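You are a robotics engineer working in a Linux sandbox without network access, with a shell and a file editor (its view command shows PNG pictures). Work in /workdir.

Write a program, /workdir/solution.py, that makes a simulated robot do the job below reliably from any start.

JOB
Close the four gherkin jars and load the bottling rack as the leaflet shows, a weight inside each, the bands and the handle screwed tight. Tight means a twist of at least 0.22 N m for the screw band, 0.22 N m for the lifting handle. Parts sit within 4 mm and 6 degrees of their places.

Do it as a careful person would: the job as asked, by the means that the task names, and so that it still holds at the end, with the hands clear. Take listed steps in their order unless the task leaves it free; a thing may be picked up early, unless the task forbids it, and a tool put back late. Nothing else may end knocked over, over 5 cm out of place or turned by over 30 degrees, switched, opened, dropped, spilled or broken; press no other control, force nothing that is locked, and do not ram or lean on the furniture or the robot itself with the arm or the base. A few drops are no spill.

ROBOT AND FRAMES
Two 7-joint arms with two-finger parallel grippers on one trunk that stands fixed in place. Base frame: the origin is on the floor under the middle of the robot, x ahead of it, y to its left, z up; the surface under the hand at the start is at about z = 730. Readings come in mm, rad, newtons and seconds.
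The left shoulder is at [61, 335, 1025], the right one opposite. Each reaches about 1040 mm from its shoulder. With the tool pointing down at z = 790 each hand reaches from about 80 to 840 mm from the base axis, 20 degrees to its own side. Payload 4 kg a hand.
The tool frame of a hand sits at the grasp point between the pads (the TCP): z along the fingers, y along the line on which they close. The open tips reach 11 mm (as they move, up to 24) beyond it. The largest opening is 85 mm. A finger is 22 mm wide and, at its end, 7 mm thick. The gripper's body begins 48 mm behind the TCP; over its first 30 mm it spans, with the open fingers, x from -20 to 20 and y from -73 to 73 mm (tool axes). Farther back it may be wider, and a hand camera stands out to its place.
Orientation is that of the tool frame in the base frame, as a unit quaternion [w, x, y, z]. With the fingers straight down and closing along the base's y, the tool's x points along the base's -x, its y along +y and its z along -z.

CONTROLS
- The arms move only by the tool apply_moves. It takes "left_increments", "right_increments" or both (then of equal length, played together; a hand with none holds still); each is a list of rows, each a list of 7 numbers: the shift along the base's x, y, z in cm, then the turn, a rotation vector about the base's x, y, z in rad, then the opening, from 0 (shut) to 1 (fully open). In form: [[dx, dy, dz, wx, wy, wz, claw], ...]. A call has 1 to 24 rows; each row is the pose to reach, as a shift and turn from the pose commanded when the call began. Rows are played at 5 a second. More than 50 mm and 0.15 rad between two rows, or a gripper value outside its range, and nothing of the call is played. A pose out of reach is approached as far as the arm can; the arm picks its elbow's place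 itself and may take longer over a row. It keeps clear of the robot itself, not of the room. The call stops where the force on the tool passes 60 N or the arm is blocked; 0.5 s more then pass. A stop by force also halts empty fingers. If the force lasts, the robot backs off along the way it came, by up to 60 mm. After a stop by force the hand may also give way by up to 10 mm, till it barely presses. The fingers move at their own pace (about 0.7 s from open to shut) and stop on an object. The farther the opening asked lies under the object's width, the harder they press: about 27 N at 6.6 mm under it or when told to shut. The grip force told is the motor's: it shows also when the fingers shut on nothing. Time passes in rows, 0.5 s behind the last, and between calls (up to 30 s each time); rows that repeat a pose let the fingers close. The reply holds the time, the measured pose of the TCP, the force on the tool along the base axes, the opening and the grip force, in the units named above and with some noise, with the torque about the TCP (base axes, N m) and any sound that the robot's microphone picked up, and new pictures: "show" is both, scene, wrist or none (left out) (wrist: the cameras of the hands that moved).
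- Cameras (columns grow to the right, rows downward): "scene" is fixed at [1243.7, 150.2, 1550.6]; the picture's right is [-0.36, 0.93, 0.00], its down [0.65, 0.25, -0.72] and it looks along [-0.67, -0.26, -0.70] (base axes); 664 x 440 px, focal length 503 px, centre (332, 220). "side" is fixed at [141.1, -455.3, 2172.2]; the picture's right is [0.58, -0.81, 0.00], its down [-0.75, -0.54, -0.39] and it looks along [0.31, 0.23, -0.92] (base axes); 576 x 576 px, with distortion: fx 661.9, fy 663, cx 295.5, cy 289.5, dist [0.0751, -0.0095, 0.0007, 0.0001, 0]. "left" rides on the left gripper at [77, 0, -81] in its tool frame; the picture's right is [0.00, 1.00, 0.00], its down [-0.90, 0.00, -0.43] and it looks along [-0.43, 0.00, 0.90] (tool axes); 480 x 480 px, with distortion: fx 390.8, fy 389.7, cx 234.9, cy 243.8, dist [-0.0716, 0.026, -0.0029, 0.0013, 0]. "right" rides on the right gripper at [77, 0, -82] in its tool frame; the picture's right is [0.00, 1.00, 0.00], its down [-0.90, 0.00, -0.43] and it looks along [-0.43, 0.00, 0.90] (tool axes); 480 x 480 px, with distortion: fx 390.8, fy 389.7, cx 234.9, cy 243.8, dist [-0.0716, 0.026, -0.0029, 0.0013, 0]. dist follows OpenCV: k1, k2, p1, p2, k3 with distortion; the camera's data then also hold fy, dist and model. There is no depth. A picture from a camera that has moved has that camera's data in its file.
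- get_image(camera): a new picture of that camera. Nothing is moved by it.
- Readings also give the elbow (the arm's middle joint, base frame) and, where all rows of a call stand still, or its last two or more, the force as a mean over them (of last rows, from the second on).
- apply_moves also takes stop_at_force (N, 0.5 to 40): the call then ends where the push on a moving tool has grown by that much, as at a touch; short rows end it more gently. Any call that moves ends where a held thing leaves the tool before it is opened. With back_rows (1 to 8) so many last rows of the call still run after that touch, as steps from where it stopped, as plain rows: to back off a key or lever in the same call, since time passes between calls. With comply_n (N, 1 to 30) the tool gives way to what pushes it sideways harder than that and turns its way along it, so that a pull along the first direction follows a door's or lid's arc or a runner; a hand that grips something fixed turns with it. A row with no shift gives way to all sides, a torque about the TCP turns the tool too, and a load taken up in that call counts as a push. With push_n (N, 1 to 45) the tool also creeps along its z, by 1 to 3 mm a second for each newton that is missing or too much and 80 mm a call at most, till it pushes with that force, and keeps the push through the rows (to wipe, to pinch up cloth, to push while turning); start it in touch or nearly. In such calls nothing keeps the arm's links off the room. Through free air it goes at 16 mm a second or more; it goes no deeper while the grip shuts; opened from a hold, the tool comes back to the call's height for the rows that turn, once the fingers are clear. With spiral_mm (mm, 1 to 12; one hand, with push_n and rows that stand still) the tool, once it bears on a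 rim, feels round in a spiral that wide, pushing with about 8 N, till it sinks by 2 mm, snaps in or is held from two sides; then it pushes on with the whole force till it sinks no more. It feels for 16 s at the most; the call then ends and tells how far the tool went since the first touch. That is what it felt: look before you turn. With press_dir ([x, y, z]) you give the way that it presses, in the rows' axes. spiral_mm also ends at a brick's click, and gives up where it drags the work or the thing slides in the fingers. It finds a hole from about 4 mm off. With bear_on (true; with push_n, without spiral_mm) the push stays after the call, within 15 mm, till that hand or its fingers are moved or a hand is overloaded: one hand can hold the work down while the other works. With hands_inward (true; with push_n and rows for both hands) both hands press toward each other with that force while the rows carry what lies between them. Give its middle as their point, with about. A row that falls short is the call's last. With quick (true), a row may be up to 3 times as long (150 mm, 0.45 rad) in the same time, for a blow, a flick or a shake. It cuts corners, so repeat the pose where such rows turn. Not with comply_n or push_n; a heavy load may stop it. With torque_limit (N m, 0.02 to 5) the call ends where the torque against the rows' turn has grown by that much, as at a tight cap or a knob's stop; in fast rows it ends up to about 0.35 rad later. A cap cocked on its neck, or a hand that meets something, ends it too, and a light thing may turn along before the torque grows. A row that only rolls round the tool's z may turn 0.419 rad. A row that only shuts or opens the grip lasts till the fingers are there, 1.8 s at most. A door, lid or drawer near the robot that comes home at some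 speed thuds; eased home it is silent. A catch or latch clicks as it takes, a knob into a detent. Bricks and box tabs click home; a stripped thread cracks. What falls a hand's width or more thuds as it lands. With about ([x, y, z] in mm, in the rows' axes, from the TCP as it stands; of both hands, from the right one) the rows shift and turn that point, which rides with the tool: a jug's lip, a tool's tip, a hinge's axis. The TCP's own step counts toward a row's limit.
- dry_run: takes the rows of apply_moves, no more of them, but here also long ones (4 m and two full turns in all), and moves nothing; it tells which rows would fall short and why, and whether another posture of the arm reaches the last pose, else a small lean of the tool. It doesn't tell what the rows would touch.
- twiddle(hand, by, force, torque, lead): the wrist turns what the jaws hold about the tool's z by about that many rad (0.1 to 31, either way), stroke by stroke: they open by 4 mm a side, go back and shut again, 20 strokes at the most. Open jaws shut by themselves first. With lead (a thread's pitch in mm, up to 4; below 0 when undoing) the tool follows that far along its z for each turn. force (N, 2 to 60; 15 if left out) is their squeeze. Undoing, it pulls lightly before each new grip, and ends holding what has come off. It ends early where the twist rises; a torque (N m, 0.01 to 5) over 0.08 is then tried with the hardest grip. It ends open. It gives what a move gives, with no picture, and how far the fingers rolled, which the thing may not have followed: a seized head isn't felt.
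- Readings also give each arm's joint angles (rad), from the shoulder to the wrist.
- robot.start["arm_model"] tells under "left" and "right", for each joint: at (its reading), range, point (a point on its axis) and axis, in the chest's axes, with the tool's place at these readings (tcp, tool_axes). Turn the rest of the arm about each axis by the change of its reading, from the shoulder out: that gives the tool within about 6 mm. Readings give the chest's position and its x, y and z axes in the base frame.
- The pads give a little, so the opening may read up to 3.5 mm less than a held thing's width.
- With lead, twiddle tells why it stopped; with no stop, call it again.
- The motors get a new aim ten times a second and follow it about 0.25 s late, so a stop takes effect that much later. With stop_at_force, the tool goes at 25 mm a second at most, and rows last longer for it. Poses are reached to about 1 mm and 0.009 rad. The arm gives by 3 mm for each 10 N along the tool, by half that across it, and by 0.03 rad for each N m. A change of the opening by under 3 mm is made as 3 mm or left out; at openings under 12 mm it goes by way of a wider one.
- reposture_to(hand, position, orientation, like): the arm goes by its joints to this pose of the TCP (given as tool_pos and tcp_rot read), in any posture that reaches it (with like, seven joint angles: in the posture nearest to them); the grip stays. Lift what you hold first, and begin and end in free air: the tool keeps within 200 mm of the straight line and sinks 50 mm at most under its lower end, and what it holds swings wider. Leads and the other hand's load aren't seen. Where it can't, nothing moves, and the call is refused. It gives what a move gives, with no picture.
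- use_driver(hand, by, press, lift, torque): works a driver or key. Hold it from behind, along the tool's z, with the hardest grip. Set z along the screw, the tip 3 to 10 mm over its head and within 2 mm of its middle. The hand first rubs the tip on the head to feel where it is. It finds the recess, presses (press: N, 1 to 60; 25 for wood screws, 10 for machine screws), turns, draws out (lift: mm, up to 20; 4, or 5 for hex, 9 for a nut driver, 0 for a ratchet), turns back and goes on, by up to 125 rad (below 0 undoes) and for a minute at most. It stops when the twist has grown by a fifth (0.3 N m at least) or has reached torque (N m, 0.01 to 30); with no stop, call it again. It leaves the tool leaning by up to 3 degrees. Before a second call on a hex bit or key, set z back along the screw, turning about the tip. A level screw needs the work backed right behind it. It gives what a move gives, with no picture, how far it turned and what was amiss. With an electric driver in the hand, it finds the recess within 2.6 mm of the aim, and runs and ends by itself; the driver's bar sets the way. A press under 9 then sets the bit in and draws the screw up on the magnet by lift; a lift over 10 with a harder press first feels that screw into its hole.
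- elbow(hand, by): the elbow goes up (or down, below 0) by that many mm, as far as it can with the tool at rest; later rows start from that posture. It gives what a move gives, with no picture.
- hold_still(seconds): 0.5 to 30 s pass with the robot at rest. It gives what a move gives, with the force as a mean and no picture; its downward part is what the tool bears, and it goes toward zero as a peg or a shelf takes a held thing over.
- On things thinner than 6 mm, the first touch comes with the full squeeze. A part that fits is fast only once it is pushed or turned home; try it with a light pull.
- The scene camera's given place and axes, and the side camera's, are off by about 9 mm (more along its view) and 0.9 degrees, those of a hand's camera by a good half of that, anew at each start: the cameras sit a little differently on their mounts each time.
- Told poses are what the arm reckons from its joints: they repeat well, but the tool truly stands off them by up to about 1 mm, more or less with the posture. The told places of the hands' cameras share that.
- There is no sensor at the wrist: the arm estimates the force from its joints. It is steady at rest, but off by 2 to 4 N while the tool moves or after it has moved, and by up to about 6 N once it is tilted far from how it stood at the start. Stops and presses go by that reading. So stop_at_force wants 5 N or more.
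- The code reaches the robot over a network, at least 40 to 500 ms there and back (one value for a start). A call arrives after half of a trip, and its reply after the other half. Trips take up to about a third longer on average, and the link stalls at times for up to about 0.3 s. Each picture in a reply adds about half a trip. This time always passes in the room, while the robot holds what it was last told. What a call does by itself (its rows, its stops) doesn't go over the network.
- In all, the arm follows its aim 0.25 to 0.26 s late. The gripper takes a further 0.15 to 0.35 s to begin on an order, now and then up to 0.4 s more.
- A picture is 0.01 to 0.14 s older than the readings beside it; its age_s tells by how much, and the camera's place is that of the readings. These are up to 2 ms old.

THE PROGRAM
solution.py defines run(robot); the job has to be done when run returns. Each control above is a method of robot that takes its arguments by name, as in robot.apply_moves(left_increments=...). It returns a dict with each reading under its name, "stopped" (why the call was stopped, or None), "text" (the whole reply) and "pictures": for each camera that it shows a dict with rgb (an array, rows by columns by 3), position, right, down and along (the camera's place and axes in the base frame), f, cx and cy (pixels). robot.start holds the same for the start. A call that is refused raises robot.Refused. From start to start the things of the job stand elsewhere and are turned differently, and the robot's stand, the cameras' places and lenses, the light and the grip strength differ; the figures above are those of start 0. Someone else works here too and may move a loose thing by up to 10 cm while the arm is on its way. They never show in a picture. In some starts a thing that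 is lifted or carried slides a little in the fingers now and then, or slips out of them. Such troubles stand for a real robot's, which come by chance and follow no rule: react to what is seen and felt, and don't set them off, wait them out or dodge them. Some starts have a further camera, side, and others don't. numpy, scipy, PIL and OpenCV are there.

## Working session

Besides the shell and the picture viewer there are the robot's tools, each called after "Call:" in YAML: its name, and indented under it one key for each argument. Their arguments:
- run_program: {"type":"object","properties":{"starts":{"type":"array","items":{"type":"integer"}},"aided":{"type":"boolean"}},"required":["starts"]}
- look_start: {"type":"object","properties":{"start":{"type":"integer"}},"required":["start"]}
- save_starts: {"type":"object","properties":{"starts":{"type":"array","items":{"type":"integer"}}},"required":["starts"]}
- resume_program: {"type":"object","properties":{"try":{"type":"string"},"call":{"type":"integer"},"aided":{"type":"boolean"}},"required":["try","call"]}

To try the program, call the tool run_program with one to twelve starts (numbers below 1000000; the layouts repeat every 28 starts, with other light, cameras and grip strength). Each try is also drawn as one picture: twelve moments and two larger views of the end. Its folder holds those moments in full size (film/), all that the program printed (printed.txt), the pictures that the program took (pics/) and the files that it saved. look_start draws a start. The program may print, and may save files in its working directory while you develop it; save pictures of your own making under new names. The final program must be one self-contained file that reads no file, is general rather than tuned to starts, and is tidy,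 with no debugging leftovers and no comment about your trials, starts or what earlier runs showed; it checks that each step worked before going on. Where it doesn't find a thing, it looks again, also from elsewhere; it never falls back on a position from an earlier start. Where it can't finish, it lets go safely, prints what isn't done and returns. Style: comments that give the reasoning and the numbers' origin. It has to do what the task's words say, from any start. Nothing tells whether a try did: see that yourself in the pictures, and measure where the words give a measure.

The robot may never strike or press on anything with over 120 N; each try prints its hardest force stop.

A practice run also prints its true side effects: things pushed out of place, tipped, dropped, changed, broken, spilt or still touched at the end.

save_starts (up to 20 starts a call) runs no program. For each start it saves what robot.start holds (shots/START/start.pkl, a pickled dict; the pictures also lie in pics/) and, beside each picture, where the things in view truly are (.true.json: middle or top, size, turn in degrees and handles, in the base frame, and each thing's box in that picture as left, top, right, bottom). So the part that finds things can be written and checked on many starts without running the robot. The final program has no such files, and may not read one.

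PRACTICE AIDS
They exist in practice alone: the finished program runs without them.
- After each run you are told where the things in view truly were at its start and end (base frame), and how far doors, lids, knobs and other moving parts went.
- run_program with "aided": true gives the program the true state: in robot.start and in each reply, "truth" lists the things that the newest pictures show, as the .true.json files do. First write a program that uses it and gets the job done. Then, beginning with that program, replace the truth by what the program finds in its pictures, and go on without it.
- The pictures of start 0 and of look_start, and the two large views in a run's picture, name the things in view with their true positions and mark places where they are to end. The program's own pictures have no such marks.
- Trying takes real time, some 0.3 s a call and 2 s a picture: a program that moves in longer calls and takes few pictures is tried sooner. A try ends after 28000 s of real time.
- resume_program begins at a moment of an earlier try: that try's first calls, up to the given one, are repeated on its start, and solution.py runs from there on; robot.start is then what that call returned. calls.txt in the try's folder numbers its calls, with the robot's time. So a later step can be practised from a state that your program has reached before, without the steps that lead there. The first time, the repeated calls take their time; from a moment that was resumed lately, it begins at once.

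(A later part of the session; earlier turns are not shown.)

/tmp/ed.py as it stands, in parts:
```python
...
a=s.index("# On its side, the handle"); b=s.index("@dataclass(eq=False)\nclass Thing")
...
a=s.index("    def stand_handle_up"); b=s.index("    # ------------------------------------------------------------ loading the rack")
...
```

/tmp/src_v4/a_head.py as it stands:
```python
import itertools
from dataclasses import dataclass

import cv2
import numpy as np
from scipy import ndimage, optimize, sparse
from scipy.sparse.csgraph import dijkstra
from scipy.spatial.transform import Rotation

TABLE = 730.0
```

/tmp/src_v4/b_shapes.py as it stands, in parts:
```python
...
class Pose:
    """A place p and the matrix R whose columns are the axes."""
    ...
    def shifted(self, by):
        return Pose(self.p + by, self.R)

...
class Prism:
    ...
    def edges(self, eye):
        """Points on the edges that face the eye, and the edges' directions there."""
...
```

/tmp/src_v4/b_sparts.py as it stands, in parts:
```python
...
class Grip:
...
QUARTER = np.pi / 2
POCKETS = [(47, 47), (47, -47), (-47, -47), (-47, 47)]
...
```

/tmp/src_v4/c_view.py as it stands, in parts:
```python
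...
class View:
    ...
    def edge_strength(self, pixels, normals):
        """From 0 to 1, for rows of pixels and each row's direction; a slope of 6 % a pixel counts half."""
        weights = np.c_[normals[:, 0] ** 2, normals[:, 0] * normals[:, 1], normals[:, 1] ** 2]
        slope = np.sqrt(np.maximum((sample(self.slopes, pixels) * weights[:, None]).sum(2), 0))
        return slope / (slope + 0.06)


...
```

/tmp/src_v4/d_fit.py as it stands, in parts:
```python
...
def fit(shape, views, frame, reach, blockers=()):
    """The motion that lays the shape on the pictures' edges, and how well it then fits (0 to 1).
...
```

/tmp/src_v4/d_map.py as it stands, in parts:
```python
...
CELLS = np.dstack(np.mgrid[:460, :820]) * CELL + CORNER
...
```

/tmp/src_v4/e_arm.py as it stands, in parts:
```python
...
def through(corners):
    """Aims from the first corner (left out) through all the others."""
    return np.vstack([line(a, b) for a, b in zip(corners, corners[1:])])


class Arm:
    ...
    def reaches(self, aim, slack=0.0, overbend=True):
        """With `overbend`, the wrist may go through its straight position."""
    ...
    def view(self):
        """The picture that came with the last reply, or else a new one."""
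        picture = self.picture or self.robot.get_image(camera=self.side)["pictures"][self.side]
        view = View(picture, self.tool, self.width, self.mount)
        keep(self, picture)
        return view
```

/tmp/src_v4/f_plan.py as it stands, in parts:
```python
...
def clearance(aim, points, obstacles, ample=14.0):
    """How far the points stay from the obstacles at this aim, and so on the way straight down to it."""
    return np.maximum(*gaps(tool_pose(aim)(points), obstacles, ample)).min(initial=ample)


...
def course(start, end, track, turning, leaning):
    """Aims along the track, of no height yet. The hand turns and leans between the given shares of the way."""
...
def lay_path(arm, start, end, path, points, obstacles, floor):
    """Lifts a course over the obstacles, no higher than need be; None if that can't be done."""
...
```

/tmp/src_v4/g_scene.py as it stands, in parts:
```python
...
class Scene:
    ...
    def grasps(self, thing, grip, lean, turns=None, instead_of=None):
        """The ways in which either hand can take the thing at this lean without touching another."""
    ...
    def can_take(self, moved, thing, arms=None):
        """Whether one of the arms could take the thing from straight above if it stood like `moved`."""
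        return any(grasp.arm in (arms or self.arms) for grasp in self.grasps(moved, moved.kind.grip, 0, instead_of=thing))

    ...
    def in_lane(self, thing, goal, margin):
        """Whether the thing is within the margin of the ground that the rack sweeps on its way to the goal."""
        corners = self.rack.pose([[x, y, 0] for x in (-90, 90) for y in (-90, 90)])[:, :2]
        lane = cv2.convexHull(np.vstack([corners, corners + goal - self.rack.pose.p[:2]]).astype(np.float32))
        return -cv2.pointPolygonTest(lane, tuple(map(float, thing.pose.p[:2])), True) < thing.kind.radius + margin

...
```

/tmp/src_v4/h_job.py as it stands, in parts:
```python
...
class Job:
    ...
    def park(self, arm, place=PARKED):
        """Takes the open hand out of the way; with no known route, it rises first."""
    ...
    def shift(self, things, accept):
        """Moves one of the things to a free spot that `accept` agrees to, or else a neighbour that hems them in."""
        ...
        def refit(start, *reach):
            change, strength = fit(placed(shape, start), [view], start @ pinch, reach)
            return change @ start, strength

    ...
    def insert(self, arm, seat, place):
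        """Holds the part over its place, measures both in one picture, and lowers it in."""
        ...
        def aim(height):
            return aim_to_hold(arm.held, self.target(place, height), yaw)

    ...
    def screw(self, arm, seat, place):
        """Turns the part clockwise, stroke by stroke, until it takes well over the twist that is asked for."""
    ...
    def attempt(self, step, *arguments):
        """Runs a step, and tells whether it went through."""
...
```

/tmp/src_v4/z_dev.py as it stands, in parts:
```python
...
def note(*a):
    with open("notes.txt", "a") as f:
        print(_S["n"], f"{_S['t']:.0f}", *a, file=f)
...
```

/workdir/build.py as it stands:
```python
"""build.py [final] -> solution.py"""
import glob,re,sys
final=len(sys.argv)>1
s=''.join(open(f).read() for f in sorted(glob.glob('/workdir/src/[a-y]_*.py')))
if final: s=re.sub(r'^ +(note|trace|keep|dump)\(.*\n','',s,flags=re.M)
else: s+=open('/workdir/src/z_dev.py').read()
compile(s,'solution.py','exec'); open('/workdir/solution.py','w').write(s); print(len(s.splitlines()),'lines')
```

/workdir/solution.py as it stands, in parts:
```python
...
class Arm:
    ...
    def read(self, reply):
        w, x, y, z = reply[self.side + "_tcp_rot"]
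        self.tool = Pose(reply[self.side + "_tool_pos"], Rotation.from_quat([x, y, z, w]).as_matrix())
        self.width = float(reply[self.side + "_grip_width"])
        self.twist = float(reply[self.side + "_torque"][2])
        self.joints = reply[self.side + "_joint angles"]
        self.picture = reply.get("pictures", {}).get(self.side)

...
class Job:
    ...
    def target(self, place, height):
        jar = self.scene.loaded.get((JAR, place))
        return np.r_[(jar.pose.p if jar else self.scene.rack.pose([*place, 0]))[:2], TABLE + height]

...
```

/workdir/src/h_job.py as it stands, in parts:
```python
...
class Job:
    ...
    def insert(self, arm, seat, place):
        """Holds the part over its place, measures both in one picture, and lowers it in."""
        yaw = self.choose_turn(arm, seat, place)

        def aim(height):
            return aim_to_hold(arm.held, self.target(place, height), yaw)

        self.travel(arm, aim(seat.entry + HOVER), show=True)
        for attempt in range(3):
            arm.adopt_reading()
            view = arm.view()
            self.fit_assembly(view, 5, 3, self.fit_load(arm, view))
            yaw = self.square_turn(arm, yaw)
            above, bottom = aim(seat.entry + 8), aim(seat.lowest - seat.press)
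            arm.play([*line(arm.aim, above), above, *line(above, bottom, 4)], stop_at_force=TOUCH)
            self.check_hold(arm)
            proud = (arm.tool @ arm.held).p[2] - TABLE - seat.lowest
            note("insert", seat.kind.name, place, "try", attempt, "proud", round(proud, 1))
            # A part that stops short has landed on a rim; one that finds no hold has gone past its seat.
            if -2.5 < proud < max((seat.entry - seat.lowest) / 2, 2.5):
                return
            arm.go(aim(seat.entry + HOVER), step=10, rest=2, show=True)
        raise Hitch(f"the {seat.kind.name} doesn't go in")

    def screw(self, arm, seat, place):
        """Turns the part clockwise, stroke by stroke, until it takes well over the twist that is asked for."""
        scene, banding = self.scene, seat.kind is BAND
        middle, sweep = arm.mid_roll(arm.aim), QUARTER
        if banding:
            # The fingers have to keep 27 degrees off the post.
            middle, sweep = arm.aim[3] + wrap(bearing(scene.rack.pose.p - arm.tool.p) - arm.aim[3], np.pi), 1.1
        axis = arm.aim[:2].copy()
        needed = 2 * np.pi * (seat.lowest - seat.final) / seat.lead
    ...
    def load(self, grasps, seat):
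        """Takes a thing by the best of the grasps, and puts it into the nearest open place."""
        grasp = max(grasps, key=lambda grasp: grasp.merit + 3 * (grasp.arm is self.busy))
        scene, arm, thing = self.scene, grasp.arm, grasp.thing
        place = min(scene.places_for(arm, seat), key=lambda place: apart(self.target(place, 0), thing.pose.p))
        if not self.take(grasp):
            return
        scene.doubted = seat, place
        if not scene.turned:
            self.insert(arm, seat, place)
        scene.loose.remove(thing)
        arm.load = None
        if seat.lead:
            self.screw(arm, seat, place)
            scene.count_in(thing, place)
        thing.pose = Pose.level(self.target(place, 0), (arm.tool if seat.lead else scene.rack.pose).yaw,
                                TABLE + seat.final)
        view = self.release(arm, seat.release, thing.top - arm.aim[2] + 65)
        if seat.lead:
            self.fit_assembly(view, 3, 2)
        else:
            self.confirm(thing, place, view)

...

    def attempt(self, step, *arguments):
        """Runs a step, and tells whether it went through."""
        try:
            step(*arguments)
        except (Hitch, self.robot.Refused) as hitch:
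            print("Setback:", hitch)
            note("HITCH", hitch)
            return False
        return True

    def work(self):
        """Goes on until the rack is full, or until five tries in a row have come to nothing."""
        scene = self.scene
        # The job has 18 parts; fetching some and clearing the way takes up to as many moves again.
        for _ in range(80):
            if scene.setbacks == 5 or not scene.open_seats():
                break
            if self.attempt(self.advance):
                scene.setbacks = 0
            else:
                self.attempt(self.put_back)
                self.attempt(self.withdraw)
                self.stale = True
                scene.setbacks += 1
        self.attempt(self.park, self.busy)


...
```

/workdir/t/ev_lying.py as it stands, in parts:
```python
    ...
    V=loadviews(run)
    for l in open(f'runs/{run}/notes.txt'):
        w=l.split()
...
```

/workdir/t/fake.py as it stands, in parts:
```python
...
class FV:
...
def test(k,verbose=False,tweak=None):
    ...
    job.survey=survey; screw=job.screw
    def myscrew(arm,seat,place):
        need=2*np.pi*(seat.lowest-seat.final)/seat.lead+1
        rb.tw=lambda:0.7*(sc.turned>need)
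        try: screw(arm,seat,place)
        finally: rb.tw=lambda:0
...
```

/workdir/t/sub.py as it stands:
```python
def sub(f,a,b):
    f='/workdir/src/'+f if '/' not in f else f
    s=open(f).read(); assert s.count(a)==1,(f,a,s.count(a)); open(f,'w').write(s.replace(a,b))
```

View /workdir/runs/024_start102/film.png

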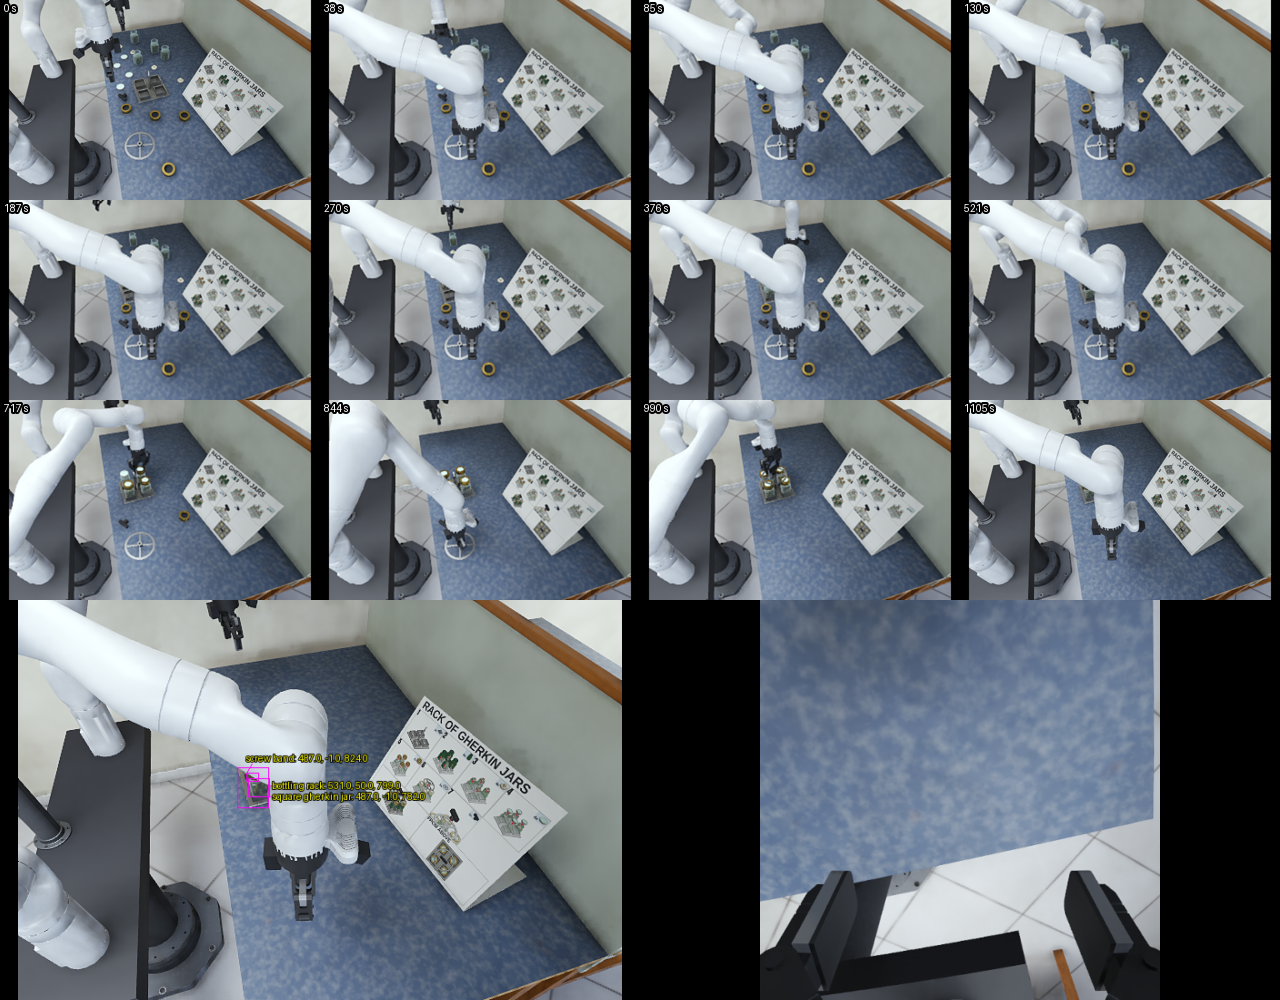

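```bash
cd /workdir && cat src/b_shapes.py src/d_calibrate.py src/d_map.py; python3 build.py final; awk 'length>120{print FILENAME": "FNR": "length}' solution.py; python3 -m pyflakes solution.py 2>&1 | head; python3 -m pycodestyle --max-line-length=120 solution.py 2>&1 | head -3; python3 build.py
```

```text
# ---------------------------------------------------------------- geometry

def turn(axis, angle):
    """The matrix of a turn about the x (0), y (1) or z (2) axis."""
    return Rotation.from_rotvec(np.eye(3)[axis] * angle).as_matrix()


def wrap(angle, period=2 * np.pi):
    return (angle + period / 2) % period - period / 2


def unit(angle):
    return np.array([np.cos(angle), np.sin(angle)])


def bearing(vector):
    return np.arctan2(vector[1], vector[0])


def apart(a, b):
    """The level distance between two points."""
    return float(np.hypot(a[0] - b[0], a[1] - b[1]))


class Pose:
    """A place p and the matrix R whose columns are the axes."""

    def __init__(self, p=(0, 0, 0), R=None):
        self.p = np.array(p, float)
        self.R = np.eye(3) if R is None else np.array(R, float)

    @staticmethod
    def level(xy, yaw=0.0, z=TABLE):
        return Pose([xy[0], xy[1], z], turn(2, yaw))

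    def __call__(self, points):
        return np.asarray(points, float) @ self.R.T + self.p

    def __matmul__(self, other):
        return Pose(self(other.p), self.R @ other.R)

    def inverse(self):
        return Pose(-self.R.T @ self.p, self.R.T)

    def shifted(self, by):
        return Pose(self.p + by, self.R)

    @property
    def yaw(self):
        return bearing((self.R[1, 1], -self.R[0, 1]))

    @property
    def lean(self):
        return float(np.arccos(np.clip(self.R[2, 2], -1, 1)))


class Prism:
    """A rectangle with round corners (a circle at the extreme), drawn up along z.

    A prism of no height is a mere line on a surface and hides nothing.
    """

    def __init__(self, half_x, half_y, corner, low, high, gap=2.5):
        points, normals = [], []
        for k, signs in enumerate(((1, 1), (-1, 1), (-1, -1), (1, -1))):
            centre = np.multiply(signs, (half_x - corner, half_y - corner))
            count = max(4, int(np.ceil(corner * np.pi / 2 / gap))) if corner else 0
            for i in range(count):
                normals.append(unit((k + (i + 0.5) / count) * np.pi / 2))
                points.append(centre + corner * normals[-1])
            out, along = unit((k + 1) * np.pi / 2), unit((k + 2) * np.pi / 2)
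            length = 2 * ((half_x, half_y)[k % 2] - corner)
            count = int(np.ceil(length / gap))
            for i in range(count):
                normals.append(out)
                points.append(centre + corner * out + along * length * (i + 0.5) / count)
        self.points, self.normals = np.array(points), np.array(normals)
        self.low, self.high, self.gap = low, high, gap
        _, first = np.unique(self.normals.round(4) + 0.0, axis=0, return_index=True)
        self.faces = np.vstack([np.c_[self.normals[first], np.zeros(len(first))], [[0, 0, 1], [0, 0, -1]]])
        self.offsets = np.r_[(self.normals * self.points).sum(1)[first], high, -low]

    def rim(self, z):
        return np.c_[self.points, np.full(len(self.points), float(z))]

    def edges(self, eye):
        """Points on the edges that face the eye, and the edges' directions there."""
        facing = ((eye[:2] - self.points) * self.normals).sum(1) > 0
        along = np.c_[-self.normals[:, 1], self.normals[:, 0], np.zeros(len(facing))]
        if self.low == self.high:
            return self.rim(self.high), along
        top, foot = facing | (eye[2] > self.high), facing | (eye[2] < self.low)
        points, ways = [self.rim(self.high)[top], self.rim(self.low)[foot]], [along[top], along[foot]]
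        heights = np.arange(self.low + self.gap / 2, self.high, self.gap)
        for i in np.flatnonzero(facing != np.roll(facing, 1)):
            points.append(np.c_[np.tile((self.points[i] + self.points[i - 1]) / 2, (len(heights), 1)), heights])
            ways.append(np.tile([0.0, 0.0, 1.0], (len(heights), 1)))
        return np.vstack(points), np.vstack(ways)

    def hides(self, points, eye, grow):
        """Whether the line from each point to the eye passes through the prism."""
        if self.low == self.high:
            return np.zeros(len(points), bool)
        room = self.offsets + grow - points @ self.faces.T
        rate = (eye - points) @ self.faces.T
        share = room / np.where(np.abs(rate) < 1e-9, 1e-9, rate)
        enter = np.where(rate <= -1e-9, share, 0).max(1)
        leave = np.where(rate > -1e-9, share, 1).min(1)
        return enter < leave


def block(half_x, half_y, corner, low, high, at=(0, 0)):
    """A shape is a list of prisms, each with its pose. This one has a single prism."""
    return [(Prism(half_x, half_y, corner, low, high), Pose([*at, 0]))]


def disc(radius, low, high):
    return block(radius, radius, radius, low, high)


def placed(shape, pose):
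    return [(prism, pose @ own) for prism, own in shape]


def hidden(points, eye, shape, grow=-0.3):
    """Which points lie behind the shape. It is shrunk a little, so as not to hide its own edges."""
    mask = np.zeros(len(points), bool)
    for prism, pose in shape:
        back = pose.inverse()
        mask |= prism.hides(back(points), back(eye), grow)
    return mask


def table_pattern(view, corner, size):
    """The table's fine pattern as seen from straight above, a pixel a mm, and where it is seen."""
    pixels = view.project_map(np.mgrid[:size, :size][::-1].transpose(1, 2, 0) + corner, TABLE)
    seen = sample(cv2.erode(view.colours["table"].astype(np.uint8), np.ones((9, 9)), borderValue=0), pixels)
    shade = cv2.GaussianBlur(np.log(view.rgb[..., :2].sum(2, dtype=np.float32) + 5), (0, 0), 0.8)
    shade = sample(shade, pixels) * seen
    fine, broad = (cv2.GaussianBlur(shade, (0, 0), s) / (cv2.GaussianBlur(seen, (0, 0), s) + 1e-4) for s in (1, 6))
    return (fine - broad) * seen, seen


def match_patches(first, second, reach, half=22):
    """Places in the first pattern, and the places within reach where the second shows the same."""
    shared = cv2.blur(first[1] * second[1], (2 * half + 1, 2 * half + 1)) > 0.9
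    wide, found = half + reach, []
    for row, col in itertools.product(range(wide, len(shared) - wide, 30), repeat=2):
        if not shared[row, col]:
            continue
        fit = cv2.matchTemplate(second[0][row - wide:row + wide + 1, col - wide:col + wide + 1],
                                first[0][row - half:row + half + 1, col - half:col + half + 1], cv2.TM_CCOEFF_NORMED)
        _, best, _, (u, v) = cv2.minMaxLoc(fit)
        if best > 0.7 and 0 < min(u, v) and max(u, v) < 2 * reach:
            # The top of a parabola through the neighbours gives the fraction of a pixel.
            du, dv = ((b - a) / (2 * (2 * best - a - b) + 1e-9) for a, _, b in (fit[v, u - 1:u + 2], fit[v - 1:v + 2, u]))
            found.append([col, row, col + u - reach + du, row + v - reach + dv])
    return np.array(found).reshape(-1, 4)


def calibrate(views):
    """The mount with which all of a hand camera's pictures put the table's pattern in the same place.

    Also returns how far the pictures still disagree, in mm.
    """
    size, mount = 720, np.zeros(6)
    corner = np.mean([view.hit(view.centre, TABLE)[0, :2] for view in views], 0) - size / 2

    def on_table(places):
        return np.c_[places + corner, np.full(len(places), TABLE)]

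    def misses(trial):
        for view in views:
            view.remount(trial)
        # The last term holds the mount faintly to the told one.
        return np.concatenate([(a.hit(p, TABLE) - b.hit(q, TABLE))[:, :2].ravel() for a, b, p, q in pairs]
                              + [0.02 * trial])

    for reach in (28, 4):
        pairs = []
        for view in views:
            view.remount(mount)
        patterns = [table_pattern(view, corner, size) for view in views]
        for (a, first), (b, second) in itertools.combinations(zip(views, patterns), 2):
            found = match_patches(first, second, reach)
            if len(found):
                pairs.append((a, b, a.project(on_table(found[:, :2])), b.project(on_table(found[:, 2:]))))
        if len(pairs) < 4:
            return mount, np.inf
        mount = optimize.least_squares(misses, mount, loss="soft_l1", f_scale=0.4).x
    return mount, float(np.median(np.abs(misses(mount))))


# ---------------------------------------------------------------- finding things

CELL = 2.0
CORNER = np.array([200.0, -820.0])      # the map covers all that either arm can reach, and a margin
CELLS = np.dstack(np.mgrid[:460, :820]) * CELL + CORNER


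def ring_mean(image, inner, outer):
    """The mean over a ring around each cell."""
    steps = np.arange(-int(outer / CELL), int(outer / CELL) + 1) * CELL
    radii = np.hypot(*np.meshgrid(steps, steps))
    kernel = ((inner <= radii) & (radii <= outer)).astype(np.float32)
    return cv2.filter2D(image, -1, kernel / kernel.sum(), borderType=cv2.BORDER_CONSTANT)


def covered(thing, margin):
    """The cells under a thing or within the margin of it."""
    return np.any([np.hypot(CELLS[..., 0] - x, CELLS[..., 1] - y) < radius + margin for x, y, radius, _ in thing.bulk], 0)


class Survey:
    """Several pictures laid onto one map of the table."""

    def __init__(self, views):
        self.views = views
        self.bare, self.seen = self.lay("table", 0, np.maximum)

    def lay(self, colour, height, combine):
        """Where the pictures show the colour at that height, and where they show anything."""
        layers = np.zeros((2, *CELLS.shape[:2]), np.float32)
        for view in self.views:
            pixels = view.project_map(CELLS, TABLE + height)
            layers = combine(layers, [sample(view.colours[colour], pixels), sample(view.open, pixels)])
        return layers

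    def likeness(self, kind):
        """High where the pictures agree on the kind's colour, with the table all around it."""
        inner, outer, height = kind.patch
        coloured, seen = self.lay(kind.colour, height, np.add)
        inside = ring_mean(coloured, inner, outer) / (ring_mean(seen, inner, outer) + 0.1)
        around = kind.radius + 2, kind.radius + 8
        return inside * ring_mean(self.bare, *around) / np.maximum(ring_mean(self.seen, *around), 0.85)

    def examine(self, kind, xy, others):
        """Fits a thing of that kind near xy in the nearest pictures."""
        middle = np.r_[xy, TABLE + kind.patch[2]]
        views = [view for view in self.views if sample(view.open, view.project([[middle]]))[0, 0] == 1]
        views = sorted(views, key=lambda view: np.linalg.norm(view.eye - middle))[:3]
        blockers = shape_of(other for other in others if apart(other.pose.p, xy) < 200)
        return search(kind, np.r_[xy, TABLE], views, 14, blockers)

    def candidates(self, kind, count, others):
        """The likeliest places of the kind apart from the others, each with its score."""
        likeness = self.likeness(kind)
        for other in others:
            likeness[covered(other, 8)] = 0
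        for _ in range(count):
            cell = np.unravel_index(np.argmax(likeness), likeness.shape)
            if likeness[cell] < 0.3:
                return
            thing, strength = self.examine(kind, CELLS[cell], others)
            yield likeness[cell] * strength, thing
            likeness[np.linalg.norm(CELLS - CELLS[cell], axis=2) < 1.6 * kind.radius] = 0

    def find(self, kinds, count, others):
        """Up to that many things, the surest first. A later kind is sought only while some are missing."""
        found = []
        for kind in kinds:
            missing = count - len(found)
            if missing:
                scored = sorted(self.candidates(kind, missing + 4, others + found), key=lambda entry: -entry[0])
                note("find", kind.name, bool(kind.standing), [round(float(score), 2) for score, _ in scored])
                # Colour times edges comes to 0.4 or more for a true part, and to about 0.2 for its likes.
                found += [thing for score, thing in scored[:missing] if score > 0.3]
        return found

    def ground(self, things):
        """Each cell's distance from where the table's free top ends, and the walls as thin cylinders.

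        Whatever is neither table nor a part counts as a wall (the leaflet's easel is one),
        except for the floor between the robot and the table.
        """
        labels, _ = ndimage.label(ndimage.binary_opening(self.bare > 0.5, iterations=2))
        top = labels == 1 + np.argmax(np.bincount(labels.ravel())[1:])
        # The near edge is straight, so a wide median rids it of notches and of bluish patches on the floor.
        beside = top.any(0)
        edge = np.zeros(len(beside))
        edge[beside] = ndimage.median_filter(top.argmax(0)[beside], 301)
        inward = (np.arange(len(top))[:, None] - edge) * CELL
        for thing in things:
            top |= covered(thing, 2)
        free = ~ndimage.binary_opening(~top, iterations=9, border_value=1) & (inward > 0) & beside
        faces = CELLS[~free & ((inward > 30) | ~beside) & ndimage.binary_dilation(free)]
        faces = np.unique(np.round(faces / 8) * 8, axis=0)
        return ndimage.distance_transform_edt(free) * CELL, np.c_[faces, np.tile([0, np.inf], (len(faces), 1))]
1699 lines
solution.py: 207: 121
solution.py: 212: 121
solution.py: 441: 122
solution.py: 518: 122
solution.py: 578: 122
solution.py: 1055: 124
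solution.py: 1056: 125
solution.py: 1080: 122
solution.py: 1169: 125
solution.py: 1265: 122
solution.py: 1338: 127
solution.py: 1407: 121
solution.py: 1441: 127
python3.13: No module named pyflakes
python3.13: No module named pycodestyle
1753 lines
```

```bash
cd /workdir && cat > t/lint.py <<'E'
import ast,sys,re,collections
src=open('/workdir/solution.py').read(); tree=ast.parse(src)
loads=collections.Counter(); attrs=collections.Counter()
for n in ast.walk(tree):
    if isinstance(n,ast.Name) and isinstance(n.ctx,ast.Load): loads[n.id]+=1
    if isinstance(n,ast.Attribute) and isinstance(n.ctx,ast.Load): attrs[n.attr]+=1
for n in tree.body:
    names=[]
    if isinstance(n,(ast.FunctionDef,ast.ClassDef)): names=[n.name]
    if isinstance(n,ast.Assign): names=[x.id for t in n.targets for x in ast.walk(t) if isinstance(x,ast.Name)]
    if isinstance(n,(ast.Import,ast.ImportFrom)): names=[a.asname or a.name for a in n.names]
    for k in names:
        if not loads[k] and k!='run': print('unused global',k)
    if isinstance(n,ast.ClassDef):
        for m in n.body:
            k=m.name if isinstance(m,ast.FunctionDef) else m.target.id if isinstance(m,ast.AnnAssign) else None
            if k and not k.startswith('__') and not attrs[k]: print('unused member',n.name,k)
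for n in ast.walk(tree):
    if isinstance(n,ast.Attribute) and isinstance(n.ctx,ast.Store) and not attrs[n.attr]: print('attr never read',n.attr,n.lineno)
    if isinstance(n,ast.FunctionDef):
        L={x.id for x in ast.walk(n) if isinstance(x,ast.Name) and isinstance(x.ctx,ast.Load)}
        S={x.id for x in ast.walk(n) if isinstance(x,ast.Name) and isinstance(x.ctx,ast.Store)}|{a.arg for a in n.args.args}
        for k in S-L-{'_','self'}: print('unused local',n.name,k)
for i,l in enumerate(src.splitlines(),1):
    if len(l)>120: print(i,len(l),l.strip()[:140])
E
python3 build.py final; python3 t/lint.py; python3 build.py
```

```text
1699 lines
unused member Pose shifted
unused local insert attempt
unused local screw place
207 121 [(0, 0, 8, 138)] + [(*at, 42, 28.5) for at in POCKETS] + [(x, y, 42, 7) for x in (-60, 0, 60) for y in (-60, 0, 60)],
212 121 QUARTER, "green", (0, 22, 50), 31, Grip(50, 10, 19, 52, 70, tuple(np.arange(4) * QUARTER)), Grip(78, 14, 25, 47, 68))
441 122 du, dv = ((b - a) / (2 * (2 * best - a - b) + 1e-9) for a, _, b in (fit[v, u - 1:u + 2], fit[v - 1:v + 2, u]))
518 122 profiles = view.edge_strength(pixels[:, None] + across[:, None] * np.arange(-span, span + 1)[:, None] / 2, across)
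578 122 return np.any([np.hypot(CELLS[..., 0] - x, CELLS[..., 1] - y) < radius + margin for x, y, radius, _ in thing.bulk], 0)
1055 124 for track, leaning, turning in itertools.product(tracks, shares[:3 if abs(end[4] - start[4]) > 0.1 else 1], shares):
1056 125 path = lay_path(arm, start, end, course(start, end, np.array(track), turning, leaning), points, obstacles, floor)
1080 122 return any(grasp.arm in (arms or self.arms) for grasp in self.grasps(moved, moved.kind.grip, 0, instead_of=thing))
1169 125 vary = np.array([-30 * (self.rounds % 2), 35 * ((self.rounds + 1) % 3 - 1), 0, 0.3 * ((self.rounds + 1) % 3 - 1), 0])
1265 122 Returns False, with the hand still empty, if the thing turns out to lie though it seemed to stand, or the reverse.
1338 127 return self.shift(in_way, lambda moved, thing: not scene.in_lane(moved, goal, 30) and scene.can_take(moved, thing))
1407 121 slid, better = max((refit(Pose([0, 0, -drop]), 5, 2, 5, 0, 0, swing) for drop in np.arange(3, arm.grip.hold, 8)),
1441 127 return (clearance(aim, hand, obstacles, ample=6) * 3 - 100 * (not arm.reaches(aim) or abs(strokes - middle) > 1.65)
1753 lines
```

```bash
cd /workdir && python3 - <<'E'
import sys; sys.path.insert(0,'t')
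from sub import sub
sub('a_head.py','import itertools\n','''"""Closes four gherkin jars and loads the bottling rack, in the order that the leaflet shows.

The hand cameras do all the seeing. Each first finds its true mount from the table's pattern; their
pictures are then laid onto one map, where the parts are found by colour and fitted by their edges.
The rack is brought within reach of both hands, and one hand at a time fetches a part, measures it
against its place in one picture, lowers it in and checks it. Bands and handle are screwed down until
the wrist feels well over the twist that is asked for. After any setback, the hand puts down what it
holds, looks over the table anew, and goes on from what it sees there.

Lengths are in mm and angles in rad, unless said otherwise. The base frame is the robot's.
"""

import itertools
''')
sub('a_head.py','TABLE = 730.0\n','TABLE = 730.0       # the height of its top, from the robot\'s description\n')
sub('b_shapes.py','''    def shifted(self, by):
        return Pose(self.p + by, self.R)

''','')
sub('b_sparts.py','''    [(0, 0, 8, 138)] + [(*at, 42, 28.5) for at in POCKETS] + [(x, y, 42, 7) for x in (-60, 0, 60) for y in (-60, 0, 60)],
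''','''    [(0, 0, 8, 138)] + [(*at, 42, 28.5) for at in POCKETS]
    + [(x, y, 42, 7) for x in (-60, 0, 60) for y in (-60, 0, 60)],
''')
sub('b_sparts.py','''    QUARTER, "green", (0, 22, 50), 31, Grip(50, 10, 19, 52, 70, tuple(np.arange(4) * QUARTER)), Grip(78, 14, 25, 47, 68))
''','''    QUARTER, "green", (0, 22, 50), 31,
    Grip(50, 10, 19, 52, 70, tuple(np.arange(4) * QUARTER)), Grip(78, 14, 25, 47, 68))
''')
sub('d_calibrate.py','''            du, dv = ((b - a) / (2 * (2 * best - a - b) + 1e-9) for a, _, b in (fit[v, u - 1:u + 2], fit[v - 1:v + 2, u]))
''','''            du, dv = ((b - a) / (2 * (2 * best - a - b) + 1e-9)
                      for a, _, b in (scores[v, u - 1:u + 2], scores[v - 1:v + 2, u]))
''')
sub('d_calibrate.py','''        fit = cv2.matchTemplate(second[0][row - wide:row + wide + 1, col - wide:col + wide + 1],
                                first[0][row - half:row + half + 1, col - half:col + half + 1], cv2.TM_CCOEFF_NORMED)
        _, best, _, (u, v) = cv2.minMaxLoc(fit)
''','''        scores = cv2.matchTemplate(second[0][row - wide:row + wide + 1, col - wide:col + wide + 1],
                                   first[0][row - half:row + half + 1, col - half:col + half + 1], cv2.TM_CCOEFF_NORMED)
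        _, best, _, (u, v) = cv2.minMaxLoc(scores)
''')
sub('d_calibrate.py','''

def table_pattern(''','''

# ---------------------------------------------------------------- the hand cameras' true mounts
# The told ones are off by about 5 mm and half a degree, but a jar has only 1.5 mm of play in its pocket.

def table_pattern(''')
sub('d_fit.py','''        profiles = view.edge_strength(pixels[:, None] + across[:, None] * np.arange(-span, span + 1)[:, None] / 2, across)
''','''        steps = np.arange(-span, span + 1)[:, None] / 2
        profiles = view.edge_strength(pixels[:, None] + across[:, None] * steps, across)
''')
sub('d_map.py','''    return np.any([np.hypot(CELLS[..., 0] - x, CELLS[..., 1] - y) < radius + margin for x, y, radius, _ in thing.bulk], 0)
''','''    return np.any([np.hypot(CELLS[..., 0] - x, CELLS[..., 1] - y) < radius + margin
                   for x, y, radius, _ in thing.bulk], 0)
''')
sub('g_scene.py','''        for track, leaning, turning in itertools.product(tracks, shares[:3 if abs(end[4] - start[4]) > 0.1 else 1], shares):
            path = lay_path(arm, start, end, course(start, end, np.array(track), turning, leaning), points, obstacles, floor)
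''','''        leanings = shares[:3 if abs(end[4] - start[4]) > 0.1 else 1]
        for track, leaning, turning in itertools.product(tracks, leanings, shares):
            path = course(start, end, np.array(track), turning, leaning)
            path = lay_path(arm, start, end, path, points, obstacles, floor)
''')
sub('g_scene.py','''        return any(grasp.arm in (arms or self.arms) for grasp in self.grasps(moved, moved.kind.grip, 0, instead_of=thing))
''','''        grasps = self.grasps(moved, moved.kind.grip, 0, instead_of=thing)
        return any(grasp.arm in (arms or self.arms) for grasp in grasps)
''')
sub('h_job.py','''        vary = np.array([-30 * (self.rounds % 2), 35 * ((self.rounds + 1) % 3 - 1), 0, 0.3 * ((self.rounds + 1) % 3 - 1), 0])
''','''        aside = (self.rounds + 1) % 3 - 1
        vary = np.array([-30 * (self.rounds % 2), 35 * aside, 0, 0.3 * aside, 0])
''')
sub('h_job.py','''        Returns False, with the hand still empty, if the thing turns out to lie though it seemed to stand, or the reverse.
''','''        Returns False, with the hand still empty, if a thing that seemed to stand turns out to lie, or the reverse.
''')
sub('h_job.py','''            return self.shift(in_way, lambda moved, thing: not scene.in_lane(moved, goal, 30) and scene.can_take(moved, thing))
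''','''            return self.shift(in_way,
                              lambda moved, thing: not scene.in_lane(moved, goal, 30) and scene.can_take(moved, thing))
''')
sub('h_job.py','''        slid, better = max((refit(Pose([0, 0, -drop]), 5, 2, 5, 0, 0, swing) for drop in np.arange(3, arm.grip.hold, 8)),
                           key=lambda found: found[1])
''','''        slides = [refit(Pose([0, 0, -drop]), 5, 2, 5, 0, 0, swing) for drop in np.arange(3, arm.grip.hold, 8)]
        slid, better = max(slides, key=lambda found: found[1])
''')
sub('h_job.py','''            return (clearance(aim, hand, obstacles, ample=6) * 3 - 100 * (not arm.reaches(aim) or abs(strokes - middle) > 1.65)
                    - 4 * np.cos(yaw - inward) * any(place) - abs(yaw - middle) - abs(yaw - arm.aim[3]))
''','''            beyond = not arm.reaches(aim) or abs(strokes - middle) > 1.65
            return (3 * clearance(aim, hand, obstacles, ample=6) - 100 * beyond
                    - 4 * np.cos(yaw - inward) * any(place) - abs(yaw - middle) - abs(yaw - arm.aim[3]))
''')
sub('h_job.py','for attempt in range(3):','for _ in range(3):')
sub('h_job.py','"try", attempt, "proud"','"try", _, "proud"')
sub('h_job.py','def screw(self, arm, seat, place):','def screw(self, arm, seat):')
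sub('h_job.py','self.screw(arm, seat, place)','self.screw(arm, seat)')
sub('h_job.py','''        """Runs a step, and tells whether it went through."""
        try:
            step(*arguments)
        except (Hitch, self.robot.Refused) as hitch:
            print("Setback:", hitch)
            note("HITCH", hitch)
''','''        """Runs a step, and tells whether it went through. A ValueError comes of pictures that show too little."""
        try:
            step()
        except (Hitch, self.robot.Refused, ValueError) as hitch:
            print("Setback:", hitch)
            note("HITCH", hitch, "" if isinstance(hitch, Hitch) else __import__("traceback").format_exc())
''')
sub('h_job.py','def attempt(self, step, *arguments):','def attempt(self, step):')
sub('h_job.py','self.attempt(self.park, self.busy)','self.attempt(lambda: self.park(self.busy))')
sub('t/fake.py','def myscrew(arm,seat,place):','def myscrew(arm,seat):')
sub('t/fake.py','try: screw(arm,seat,place)','try: screw(arm,seat)')
E
python3 build.py final; python3 t/lint.py; python3 build.py; export PYTHONPATH=$PYTHONPATH:/workdir; python3 t/fake.py 1 2; python3 t/rep.py 024
```

```text
1722 lines
1776 lines
1 ok 2s rows 3124 calls 373 [800. -82.] [570.   0.] jR0* hR0* jL0* RACKR24 RACKR12 RACKR12 RACKR0 jL24* wL35* hR0* hR50*
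2 ok 2s rows 3047 calls 358 [660.  -1.] [560. -10.] bR0* RACKR12 RACKR0 wL35* lL35* bR24* hR0* hR50*
== 024_start35 {'look': 0.63, 'down': 0.61, 'rack': 0.57, 'load': 0.5, 'placed': 0.4} leans [0, 12, 24, 50]
   292 797 look handle right 0.66 [ 474.9 -136.7] [-6.3 -0.9] -0.3 lean 50 merit 6.7
== 024_start102 {'look': 0.55, 'down': 0.58, 'rack': 0.54, 'load': 0.41, 'placed': 0.39} leans [0, 12, 24, 50]
   59 166 slip jar 0.0 [551. 474. 784.]
   59 166 HITCH the jar has slipped
   111 325 load jar 0.41 [-1.5 0.1 0. ] 0.0 slid 0.48 [-0.5 -0.1 -1.6]
   126 368 load weight 0.48 [-4.3 0.3 0. ] 0.0 slid 0.62 [ 0. 0.8 -7.6]
   144 409 down weight 0.68 [2.3 5.3] 0.0
   327 848 slip ring 0.0 [ 551. -202. 759.]
   327 848 HITCH the ring has slipped
   367 968 insert handle (0, 0) try 0 proud 2.1
   406 1076 not tight [ 0. -0.04 -0.01 -0.16 -0.1 -0.04 -0.02 -0.06 -0.08 0.01 -0.01] 59.8
== 024_start103 {'look': 0.6, 'rack': 0.56, 'load': 0.49, 'placed': 0.36, 'down': 0.61} leans [0, 12, 24, 50]
   32 102 rack 0.7 [8.01 0.55] -4.48
   181 485 not tight [ 0. -0.05 0.02 0.22 0.36 0.33 0.29 0.31 0.18 0.23 0.3 ] 54.9
   225 573 not tight [0. 0.34 0.39 0.42 0.35 0.25 0.36 0.41 0.37 0.29 0.28] 54.3
   308 753 not tight [ 0. 0.04 0.07 -0.03 0.04 0.48 0.4 0.35 0.39 0.34 0.33] 54.9
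== 024_start104 {'look': 0.61, 'load': 0.5, 'rack': 0.59, 'placed': 0.43, 'down': 0.57} leans [0, 12, 50]
   168 540 not tight [0. 0.1 0.13 0.22 0.34 0.17 0.23 0.28 0.25 0.22 0.19] 54.0
   297 914 down handle 0.71 [-0.7 4.8] -1.1
== 024_start106 {'look': 0.59, 'down': 0.61, 'rack': 0.55, 'load': 0.43, 'placed': 0.43} leans [0, 12, 24, 35, 50]
   81 248 insert jar (-47, -47) try 0 proud 2.6
   115 330 slip weight 0.0 [682. 61. 755.]
   115 330 HITCH the weight has slipped
   238 648 not tight [0. 0.06 0.02 0.07 0.16 0.37 0.36 0.27 0.25 0.28 0.32] 54.8
   324 834 not tight [ 0. -0.06 -0.01 0.07 0.27 0.23 0.36 0.23 0.19 0.22 0.25] 54.5
   352 899 insert handle (0, 0) try 0 proud 6.9
== 024_start108 {'look': 0.57, 'load': 0.4, 'rack': 0.55, 'placed': 0.46, 'down': 0.6} leans [0, 12, 50]
   66 207 load jar 0.4 [-1.8 -1. 0. ] 0.0 slid 0.53 [ 0.2 0.6 -4.7]
   275 737 down handle 0.65 [-0.1 4.7] 1.4
   279 750 load handle 0.57 [-0.3 -0.1 0. ] -0.0 slid 0.62 [ 2.8 -0.1 -3.9]
   280 752 insert handle (0, 0) try 0 proud 4.6
   282 757 insert handle (0, 0) try 1 proud 2.8
```

```bash
cd /workdir && grep -E "placed jar|green" runs/024_start*/notes.txt | awk '{printf "%s %s %s | ", $3,$4,$5} NR%8==0{print ""}'; grep -E "load handle|insert handle" runs/024_start*/notes.txt | cut -d/ -f2- | sed 's/notes.txt//; s/  */ /g'; for s in 102 106 108 103; do grep stroke runs/024_start$s/notes.txt | tail -n 2 | cut -c1-100; done; grep -E "placed (weight|lid|ring)" runs/024_start*/notes.txt | awk '{print $4,$5,$NF}' | sort | awk '{a[$1]=a[$1]" "$2"/"$3} END{for(k in a) print k,a[k]}'
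```

```text
green 0.91  | placed jar 0.58 | green 0.75  | placed jar 0.49 | green 0.72  | placed jar 0.5 | green 0.82  | placed jar 0.52 | 
green 0.83  | placed jar 0.58 | green 0.96  | placed jar 0.6 | green 0.76  | placed jar 0.51 | green 0.78  | placed jar 0.54 | 
green 0.56  | placed jar 0.64 | green 0.93  | placed jar 0.59 | green 0.49  | placed jar 0.59 | green 0.58  | placed jar 0.65 | 
green 0.6  | placed jar 0.55 | green 0.91  | placed jar 0.61 | green 0.91  | placed jar 0.61 | green 0.58  | placed jar 0.57 | 
green 0.74  | placed jar 0.61 | green 0.9  | placed jar 0.64 | green 0.75  | placed jar 0.56 | green 0.7  | placed jar 0.63 | 
green 0.89  | placed jar 0.62 | green 0.5  | placed jar 0.59 | green 0.49  | placed jar 0.56 | green 0.57  | placed jar 0.63 | 
024_start102/:366 965 load handle 0.69 [1.1 0.8 0. ] -0.0 slid 0.73 [-1.5 0.9 2.8]
024_start102/:367 968 insert handle (0, 0) try 0 proud 2.1
024_start103/:338 822 load handle 0.68 [0.1 0.6 0. ] 0.0 slid 0.69 [ 0.5 0.7 -0.4]
024_start103/:339 824 insert handle (0, 0) try 0 proud -0.5
024_start104/:301 929 load handle 0.71 [-0.2 0.9 0. ] 0.0 slid 0.73 [-1.1 1. 1.1]
024_start104/:302 932 insert handle (0, 0) try 0 proud -0.9
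024_start106/:351 896 load handle 0.75 [-0.1 -0.7 0. ] 0.0 slid 0.78 [-1.6 -0.9 1.8]
024_start106/:352 899 insert handle (0, 0) try 0 proud 6.9
024_start106/:353 900 load handle 0.75 [-0.1 -0.5 0. ] 0.0 slid 0.78 [-2.1 -0. 2.7]
024_start106/:354 903 insert handle (0, 0) try 1 proud -0.8
024_start108/:279 750 load handle 0.57 [-0.3 -0.1 0. ] -0.0 slid 0.62 [ 2.8 -0.1 -3.9]
024_start108/:280 752 insert handle (0, 0) try 0 proud 4.6
024_start108/:281 754 load handle 0.63 [-0.7 0.3 0. ] 0.0 slid 0.63 [-0.7 0.5 0.5]
024_start108/:282 757 insert handle (0, 0) try 1 proud 2.8
024_start35/:302 823 load handle 0.69 [-0.5 -0. 0. ] 0.0 slid 0.7 [ 0.3 -0. -1. ]
024_start35/:303 826 insert handle (0, 0) try 0 proud -0.4
407 1079 stroke 22.68 of 25.13 False 0.2 59.8 885.0
411 1092 stroke 25.19 of 25.13 True -0.29 59.8 884.5
383 1006 stroke 22.99 of 25.13 False -0.03 60.0 882.2
387 1020 stroke 25.37 of 25.13 True -0.25 60.0 881.1
315 882 stroke 27.52 of 25.13 False 0.08 59.8 891.8
319 893 stroke 27.91 of 25.13 True -0.38 59.8 891.5
368 929 stroke 24.38 of 25.13 False -0.07 60.0 880.7
372 940 stroke 25.43 of 25.13 True -0.31 60.0 880.3
weight  0.36/0.57 0.39/0.54 0.4/0.56 0.41/0.26 0.41/0.38 0.43/0.41 0.43/0.43 0.43/0.48 0.44/0.44 0.44/0.63 0.45/0.43 0.45/0.46 0.45/0.64 0.46/0.65 0.46/0.66 0.47/0.39 0.47/0.5 0.47/0.56 0.48/0.41 0.48/0.52 0.49/0.47 0.49/0.57 0.51/0.49 0.51/0.53
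lid  0.62/0.66 0.62/0.69 0.64/0.61 0.64/0.61 0.65/0.52 0.66/0.56 0.66/0.63 0.66/0.69 0.67/0.52 0.67/0.66 0.67/0.7 0.68/0.56 0.68/0.83 0.69/0.55 0.69/0.6 0.69/0.64 0.69/0.7 0.7/0.66 0.7/0.73 0.7/0.73 0.7/0.74 0.7/0.84 0.72/0.57 0.73/0.55
ring  0.64/-0.05 0.64/0.11 0.65/-0.16 0.67/0.2 0.68/-0.12 0.7/-0.12
```

```bash
cd /workdir && tail -n 28 runs/024_start108/notes.txt | cut -c1-130; cat t/tr.py; python3 t/tr.py 024_start108 276 286 170
```

```text
261 700 placed ring 0.64 [-0.13  0.21] in rack [ 0.3 -0.2] light -0.05
262 705 look handle right 0.64 [424.2  -9.5] [1.6 3.2] -5.9 lean 0 merit 5.7
262 705 rival 0.53
268 716 down handle 0.6 [0.3 0.1] -1.4
269 722 look handle right 0.64 [419.4  -1. ] [-0.9 -1.1] 1.2 lean 50 merit 6.5
269 722 rival 0.52
275 737 down handle 0.65 [-0.1  4.7] 1.4
275 737 elbow right -0.312 [-0.6  0.1 -2.7]
276 741 look handle right 0.57 [420.5   3.9] [0.1 0. ] 0.5 lean 0 merit 7.4
276 741 rival 0.45
279 750 load handle 0.57 [-0.3 -0.1  0. ] -0.0 slid 0.62 [ 2.8 -0.1 -3.9]
279 750 rack 0.6 [0.  0.1] -0.16
280 752 insert handle (0, 0) try 0 proud 4.6
281 754 load handle 0.63 [-0.7  0.3  0. ] 0.0 slid 0.63 [-0.7  0.5  0.5]
281 754 rack 0.6 [0.26 0.1 ] -0.06
282 757 insert handle (0, 0) try 1 proud 2.8
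283 761 stroke 2.39 of 25.13 False -0.03 60.5 899.7
287 776 stroke 5.53 of 25.13 False 0.0 59.8 897.9
291 790 stroke 8.67 of 25.13 False 0.06 59.8 896.8
295 805 stroke 11.82 of 25.13 False -0.06 59.8 896.4
299 820 stroke 14.96 of 25.13 False 0.1 59.8 895.1
303 835 stroke 18.1 of 25.13 False 0.09 59.8 894.6
307 849 stroke 21.24 of 25.13 False 0.07 59.8 894.3
311 864 stroke 24.38 of 25.13 False -0.03 59.8 892.6
315 882 stroke 27.52 of 25.13 False 0.08 59.8 891.8
319 893 stroke 27.91 of 25.13 True -0.38 59.8 891.5
322 895 tight [0.   0.31 0.49 0.64] 59.8
324 898 rack 0.57 [-0.25 -0.25] -0.0
import sys,re
run,a,b=sys.argv[1],int(sys.argv[2]),int(sys.argv[3])
for l in open(f'/workdir/runs/{run}/trace.txt'):
    if a<=int(l.split()[0])<=b:
        l=l.rstrip()
        if len(sys.argv)<5: l=re.sub(r' q \[.*?\] elbow \[.*?\]','',l)
        print(l.replace(' []','').replace('stopped in row','row').replace('stop_at_force','saf')[:int(sys.argv[4]) if len(sys.argv)>4 else 220])
276 741.2 right 10 aim [420.36, 3.92, 830.02, -1.57, 0.0] err [0.4, -0.5, -0.1] rot 0.3 w 74.1 F [1.0, 2.5, -0.1] T 0.04 q [0.417, 0.742, -0.527, 1.642, 0.454, 0.876, 0.4
277 744.9 right 6 aim [420.45, 3.92, 761.02, -1.57, 0.0] err [-0.1, 0.1, 0.1] rot 0.2 w 74.1 F [-1.1, 0.9, -0.1] T 0.15 q [0.464, 0.859, -0.457, 1.676, 0.52, 0.738, 0.4] 
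278 747.0 right 2 aim [420.45, 3.92, 761.02, -1.57, 0.0] err [-0.2, -0.0, 0.3] rot 0.3 w 60.5 F [-1.1, 1.0, -0.1] T 0.13 q [0.464, 0.857, -0.457, 1.676, 0.52, 0.738, 0.4]
279 750.0 right 12 aim [587.62, -7.77, 917.3, -1.76, -0.0] err [-0.5, 0.1, 0.3] rot 0.2 w 60.5 F [-2.4, 0.1, 1.0] T -0.1 q [0.361, 0.895, -0.475, 0.96, 0.377, 1.367, 0.63
280 752.5 right 7 aim [588.23, -4.93, 891.25, -1.76, -0.0] err [0.6, 0.5, 8.6] rot 0.4 w 60.5 F [-0.1, 2.1, 1.0] T 0.14 q [0.367, 0.916, -0.466, 0.974, 0.379, 1.332, 0.61
281 754.0 right 5 aim [588.23, -4.93, 921.25, -1.76, -0.0] err [0.4, 0.0, 0.2] rot 0.4 w 60.5 F [0.4, 0.4, -0.2] T -0.11 q [0.37, 0.899, -0.468, 0.935, 0.372, 1.384, 0.62
282 756.7 right 7 aim [588.03, -5.45, 891.24, -1.76, -0.0] err [0.6, -0.9, 6.8] rot 0.2 w 60.5 F [-0.8, 0.2, 0.7] T 0.03 q [0.363, 0.913, -0.463, 0.983, 0.377, 1.323, 0.6
283 761.0 right 19 aim [588.03, -5.45, 897.43, -4.15, -0.0] err [1.2, -1.4, 2.3] rot 0.6 w 60.5 F [0.2, -1.4, 3.6] T -0.03 q [0.586, 0.857, 0.089, 1.007, -0.065, 1.279, -
284 762.8 right 2 aim [588.03, -5.45, 897.43, -4.15, -0.0] err [1.2, -1.3, 2.3] rot 0.6 w 76.8 F [-1.2, 1.7, 0.5] T 0.03 q [0.588, 0.857, 0.089, 1.007, -0.065, 1.279, -1.
285 768.0 right 23 aim [588.03, -5.45, 897.43, -1.01, 0.0] err [0.5, 0.3, -0.1] rot 0.3 w 76.8 F [-0.9, 0.4, 0.9] T -0.07 q [0.316, 0.934, -0.579, 0.99, 0.466, 1.332, 1.3
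286 770.0 right 2 aim [588.03, -5.45, 897.43, -1.01, 0.0] err [-0.9, -1.1, 1.2] rot 0.4 w 59.8 F [-3.8, -0.8, 2.7] T -0.09 q [0.318, 0.932, -0.578, 0.988, 0.466, 1.34, 1.
```

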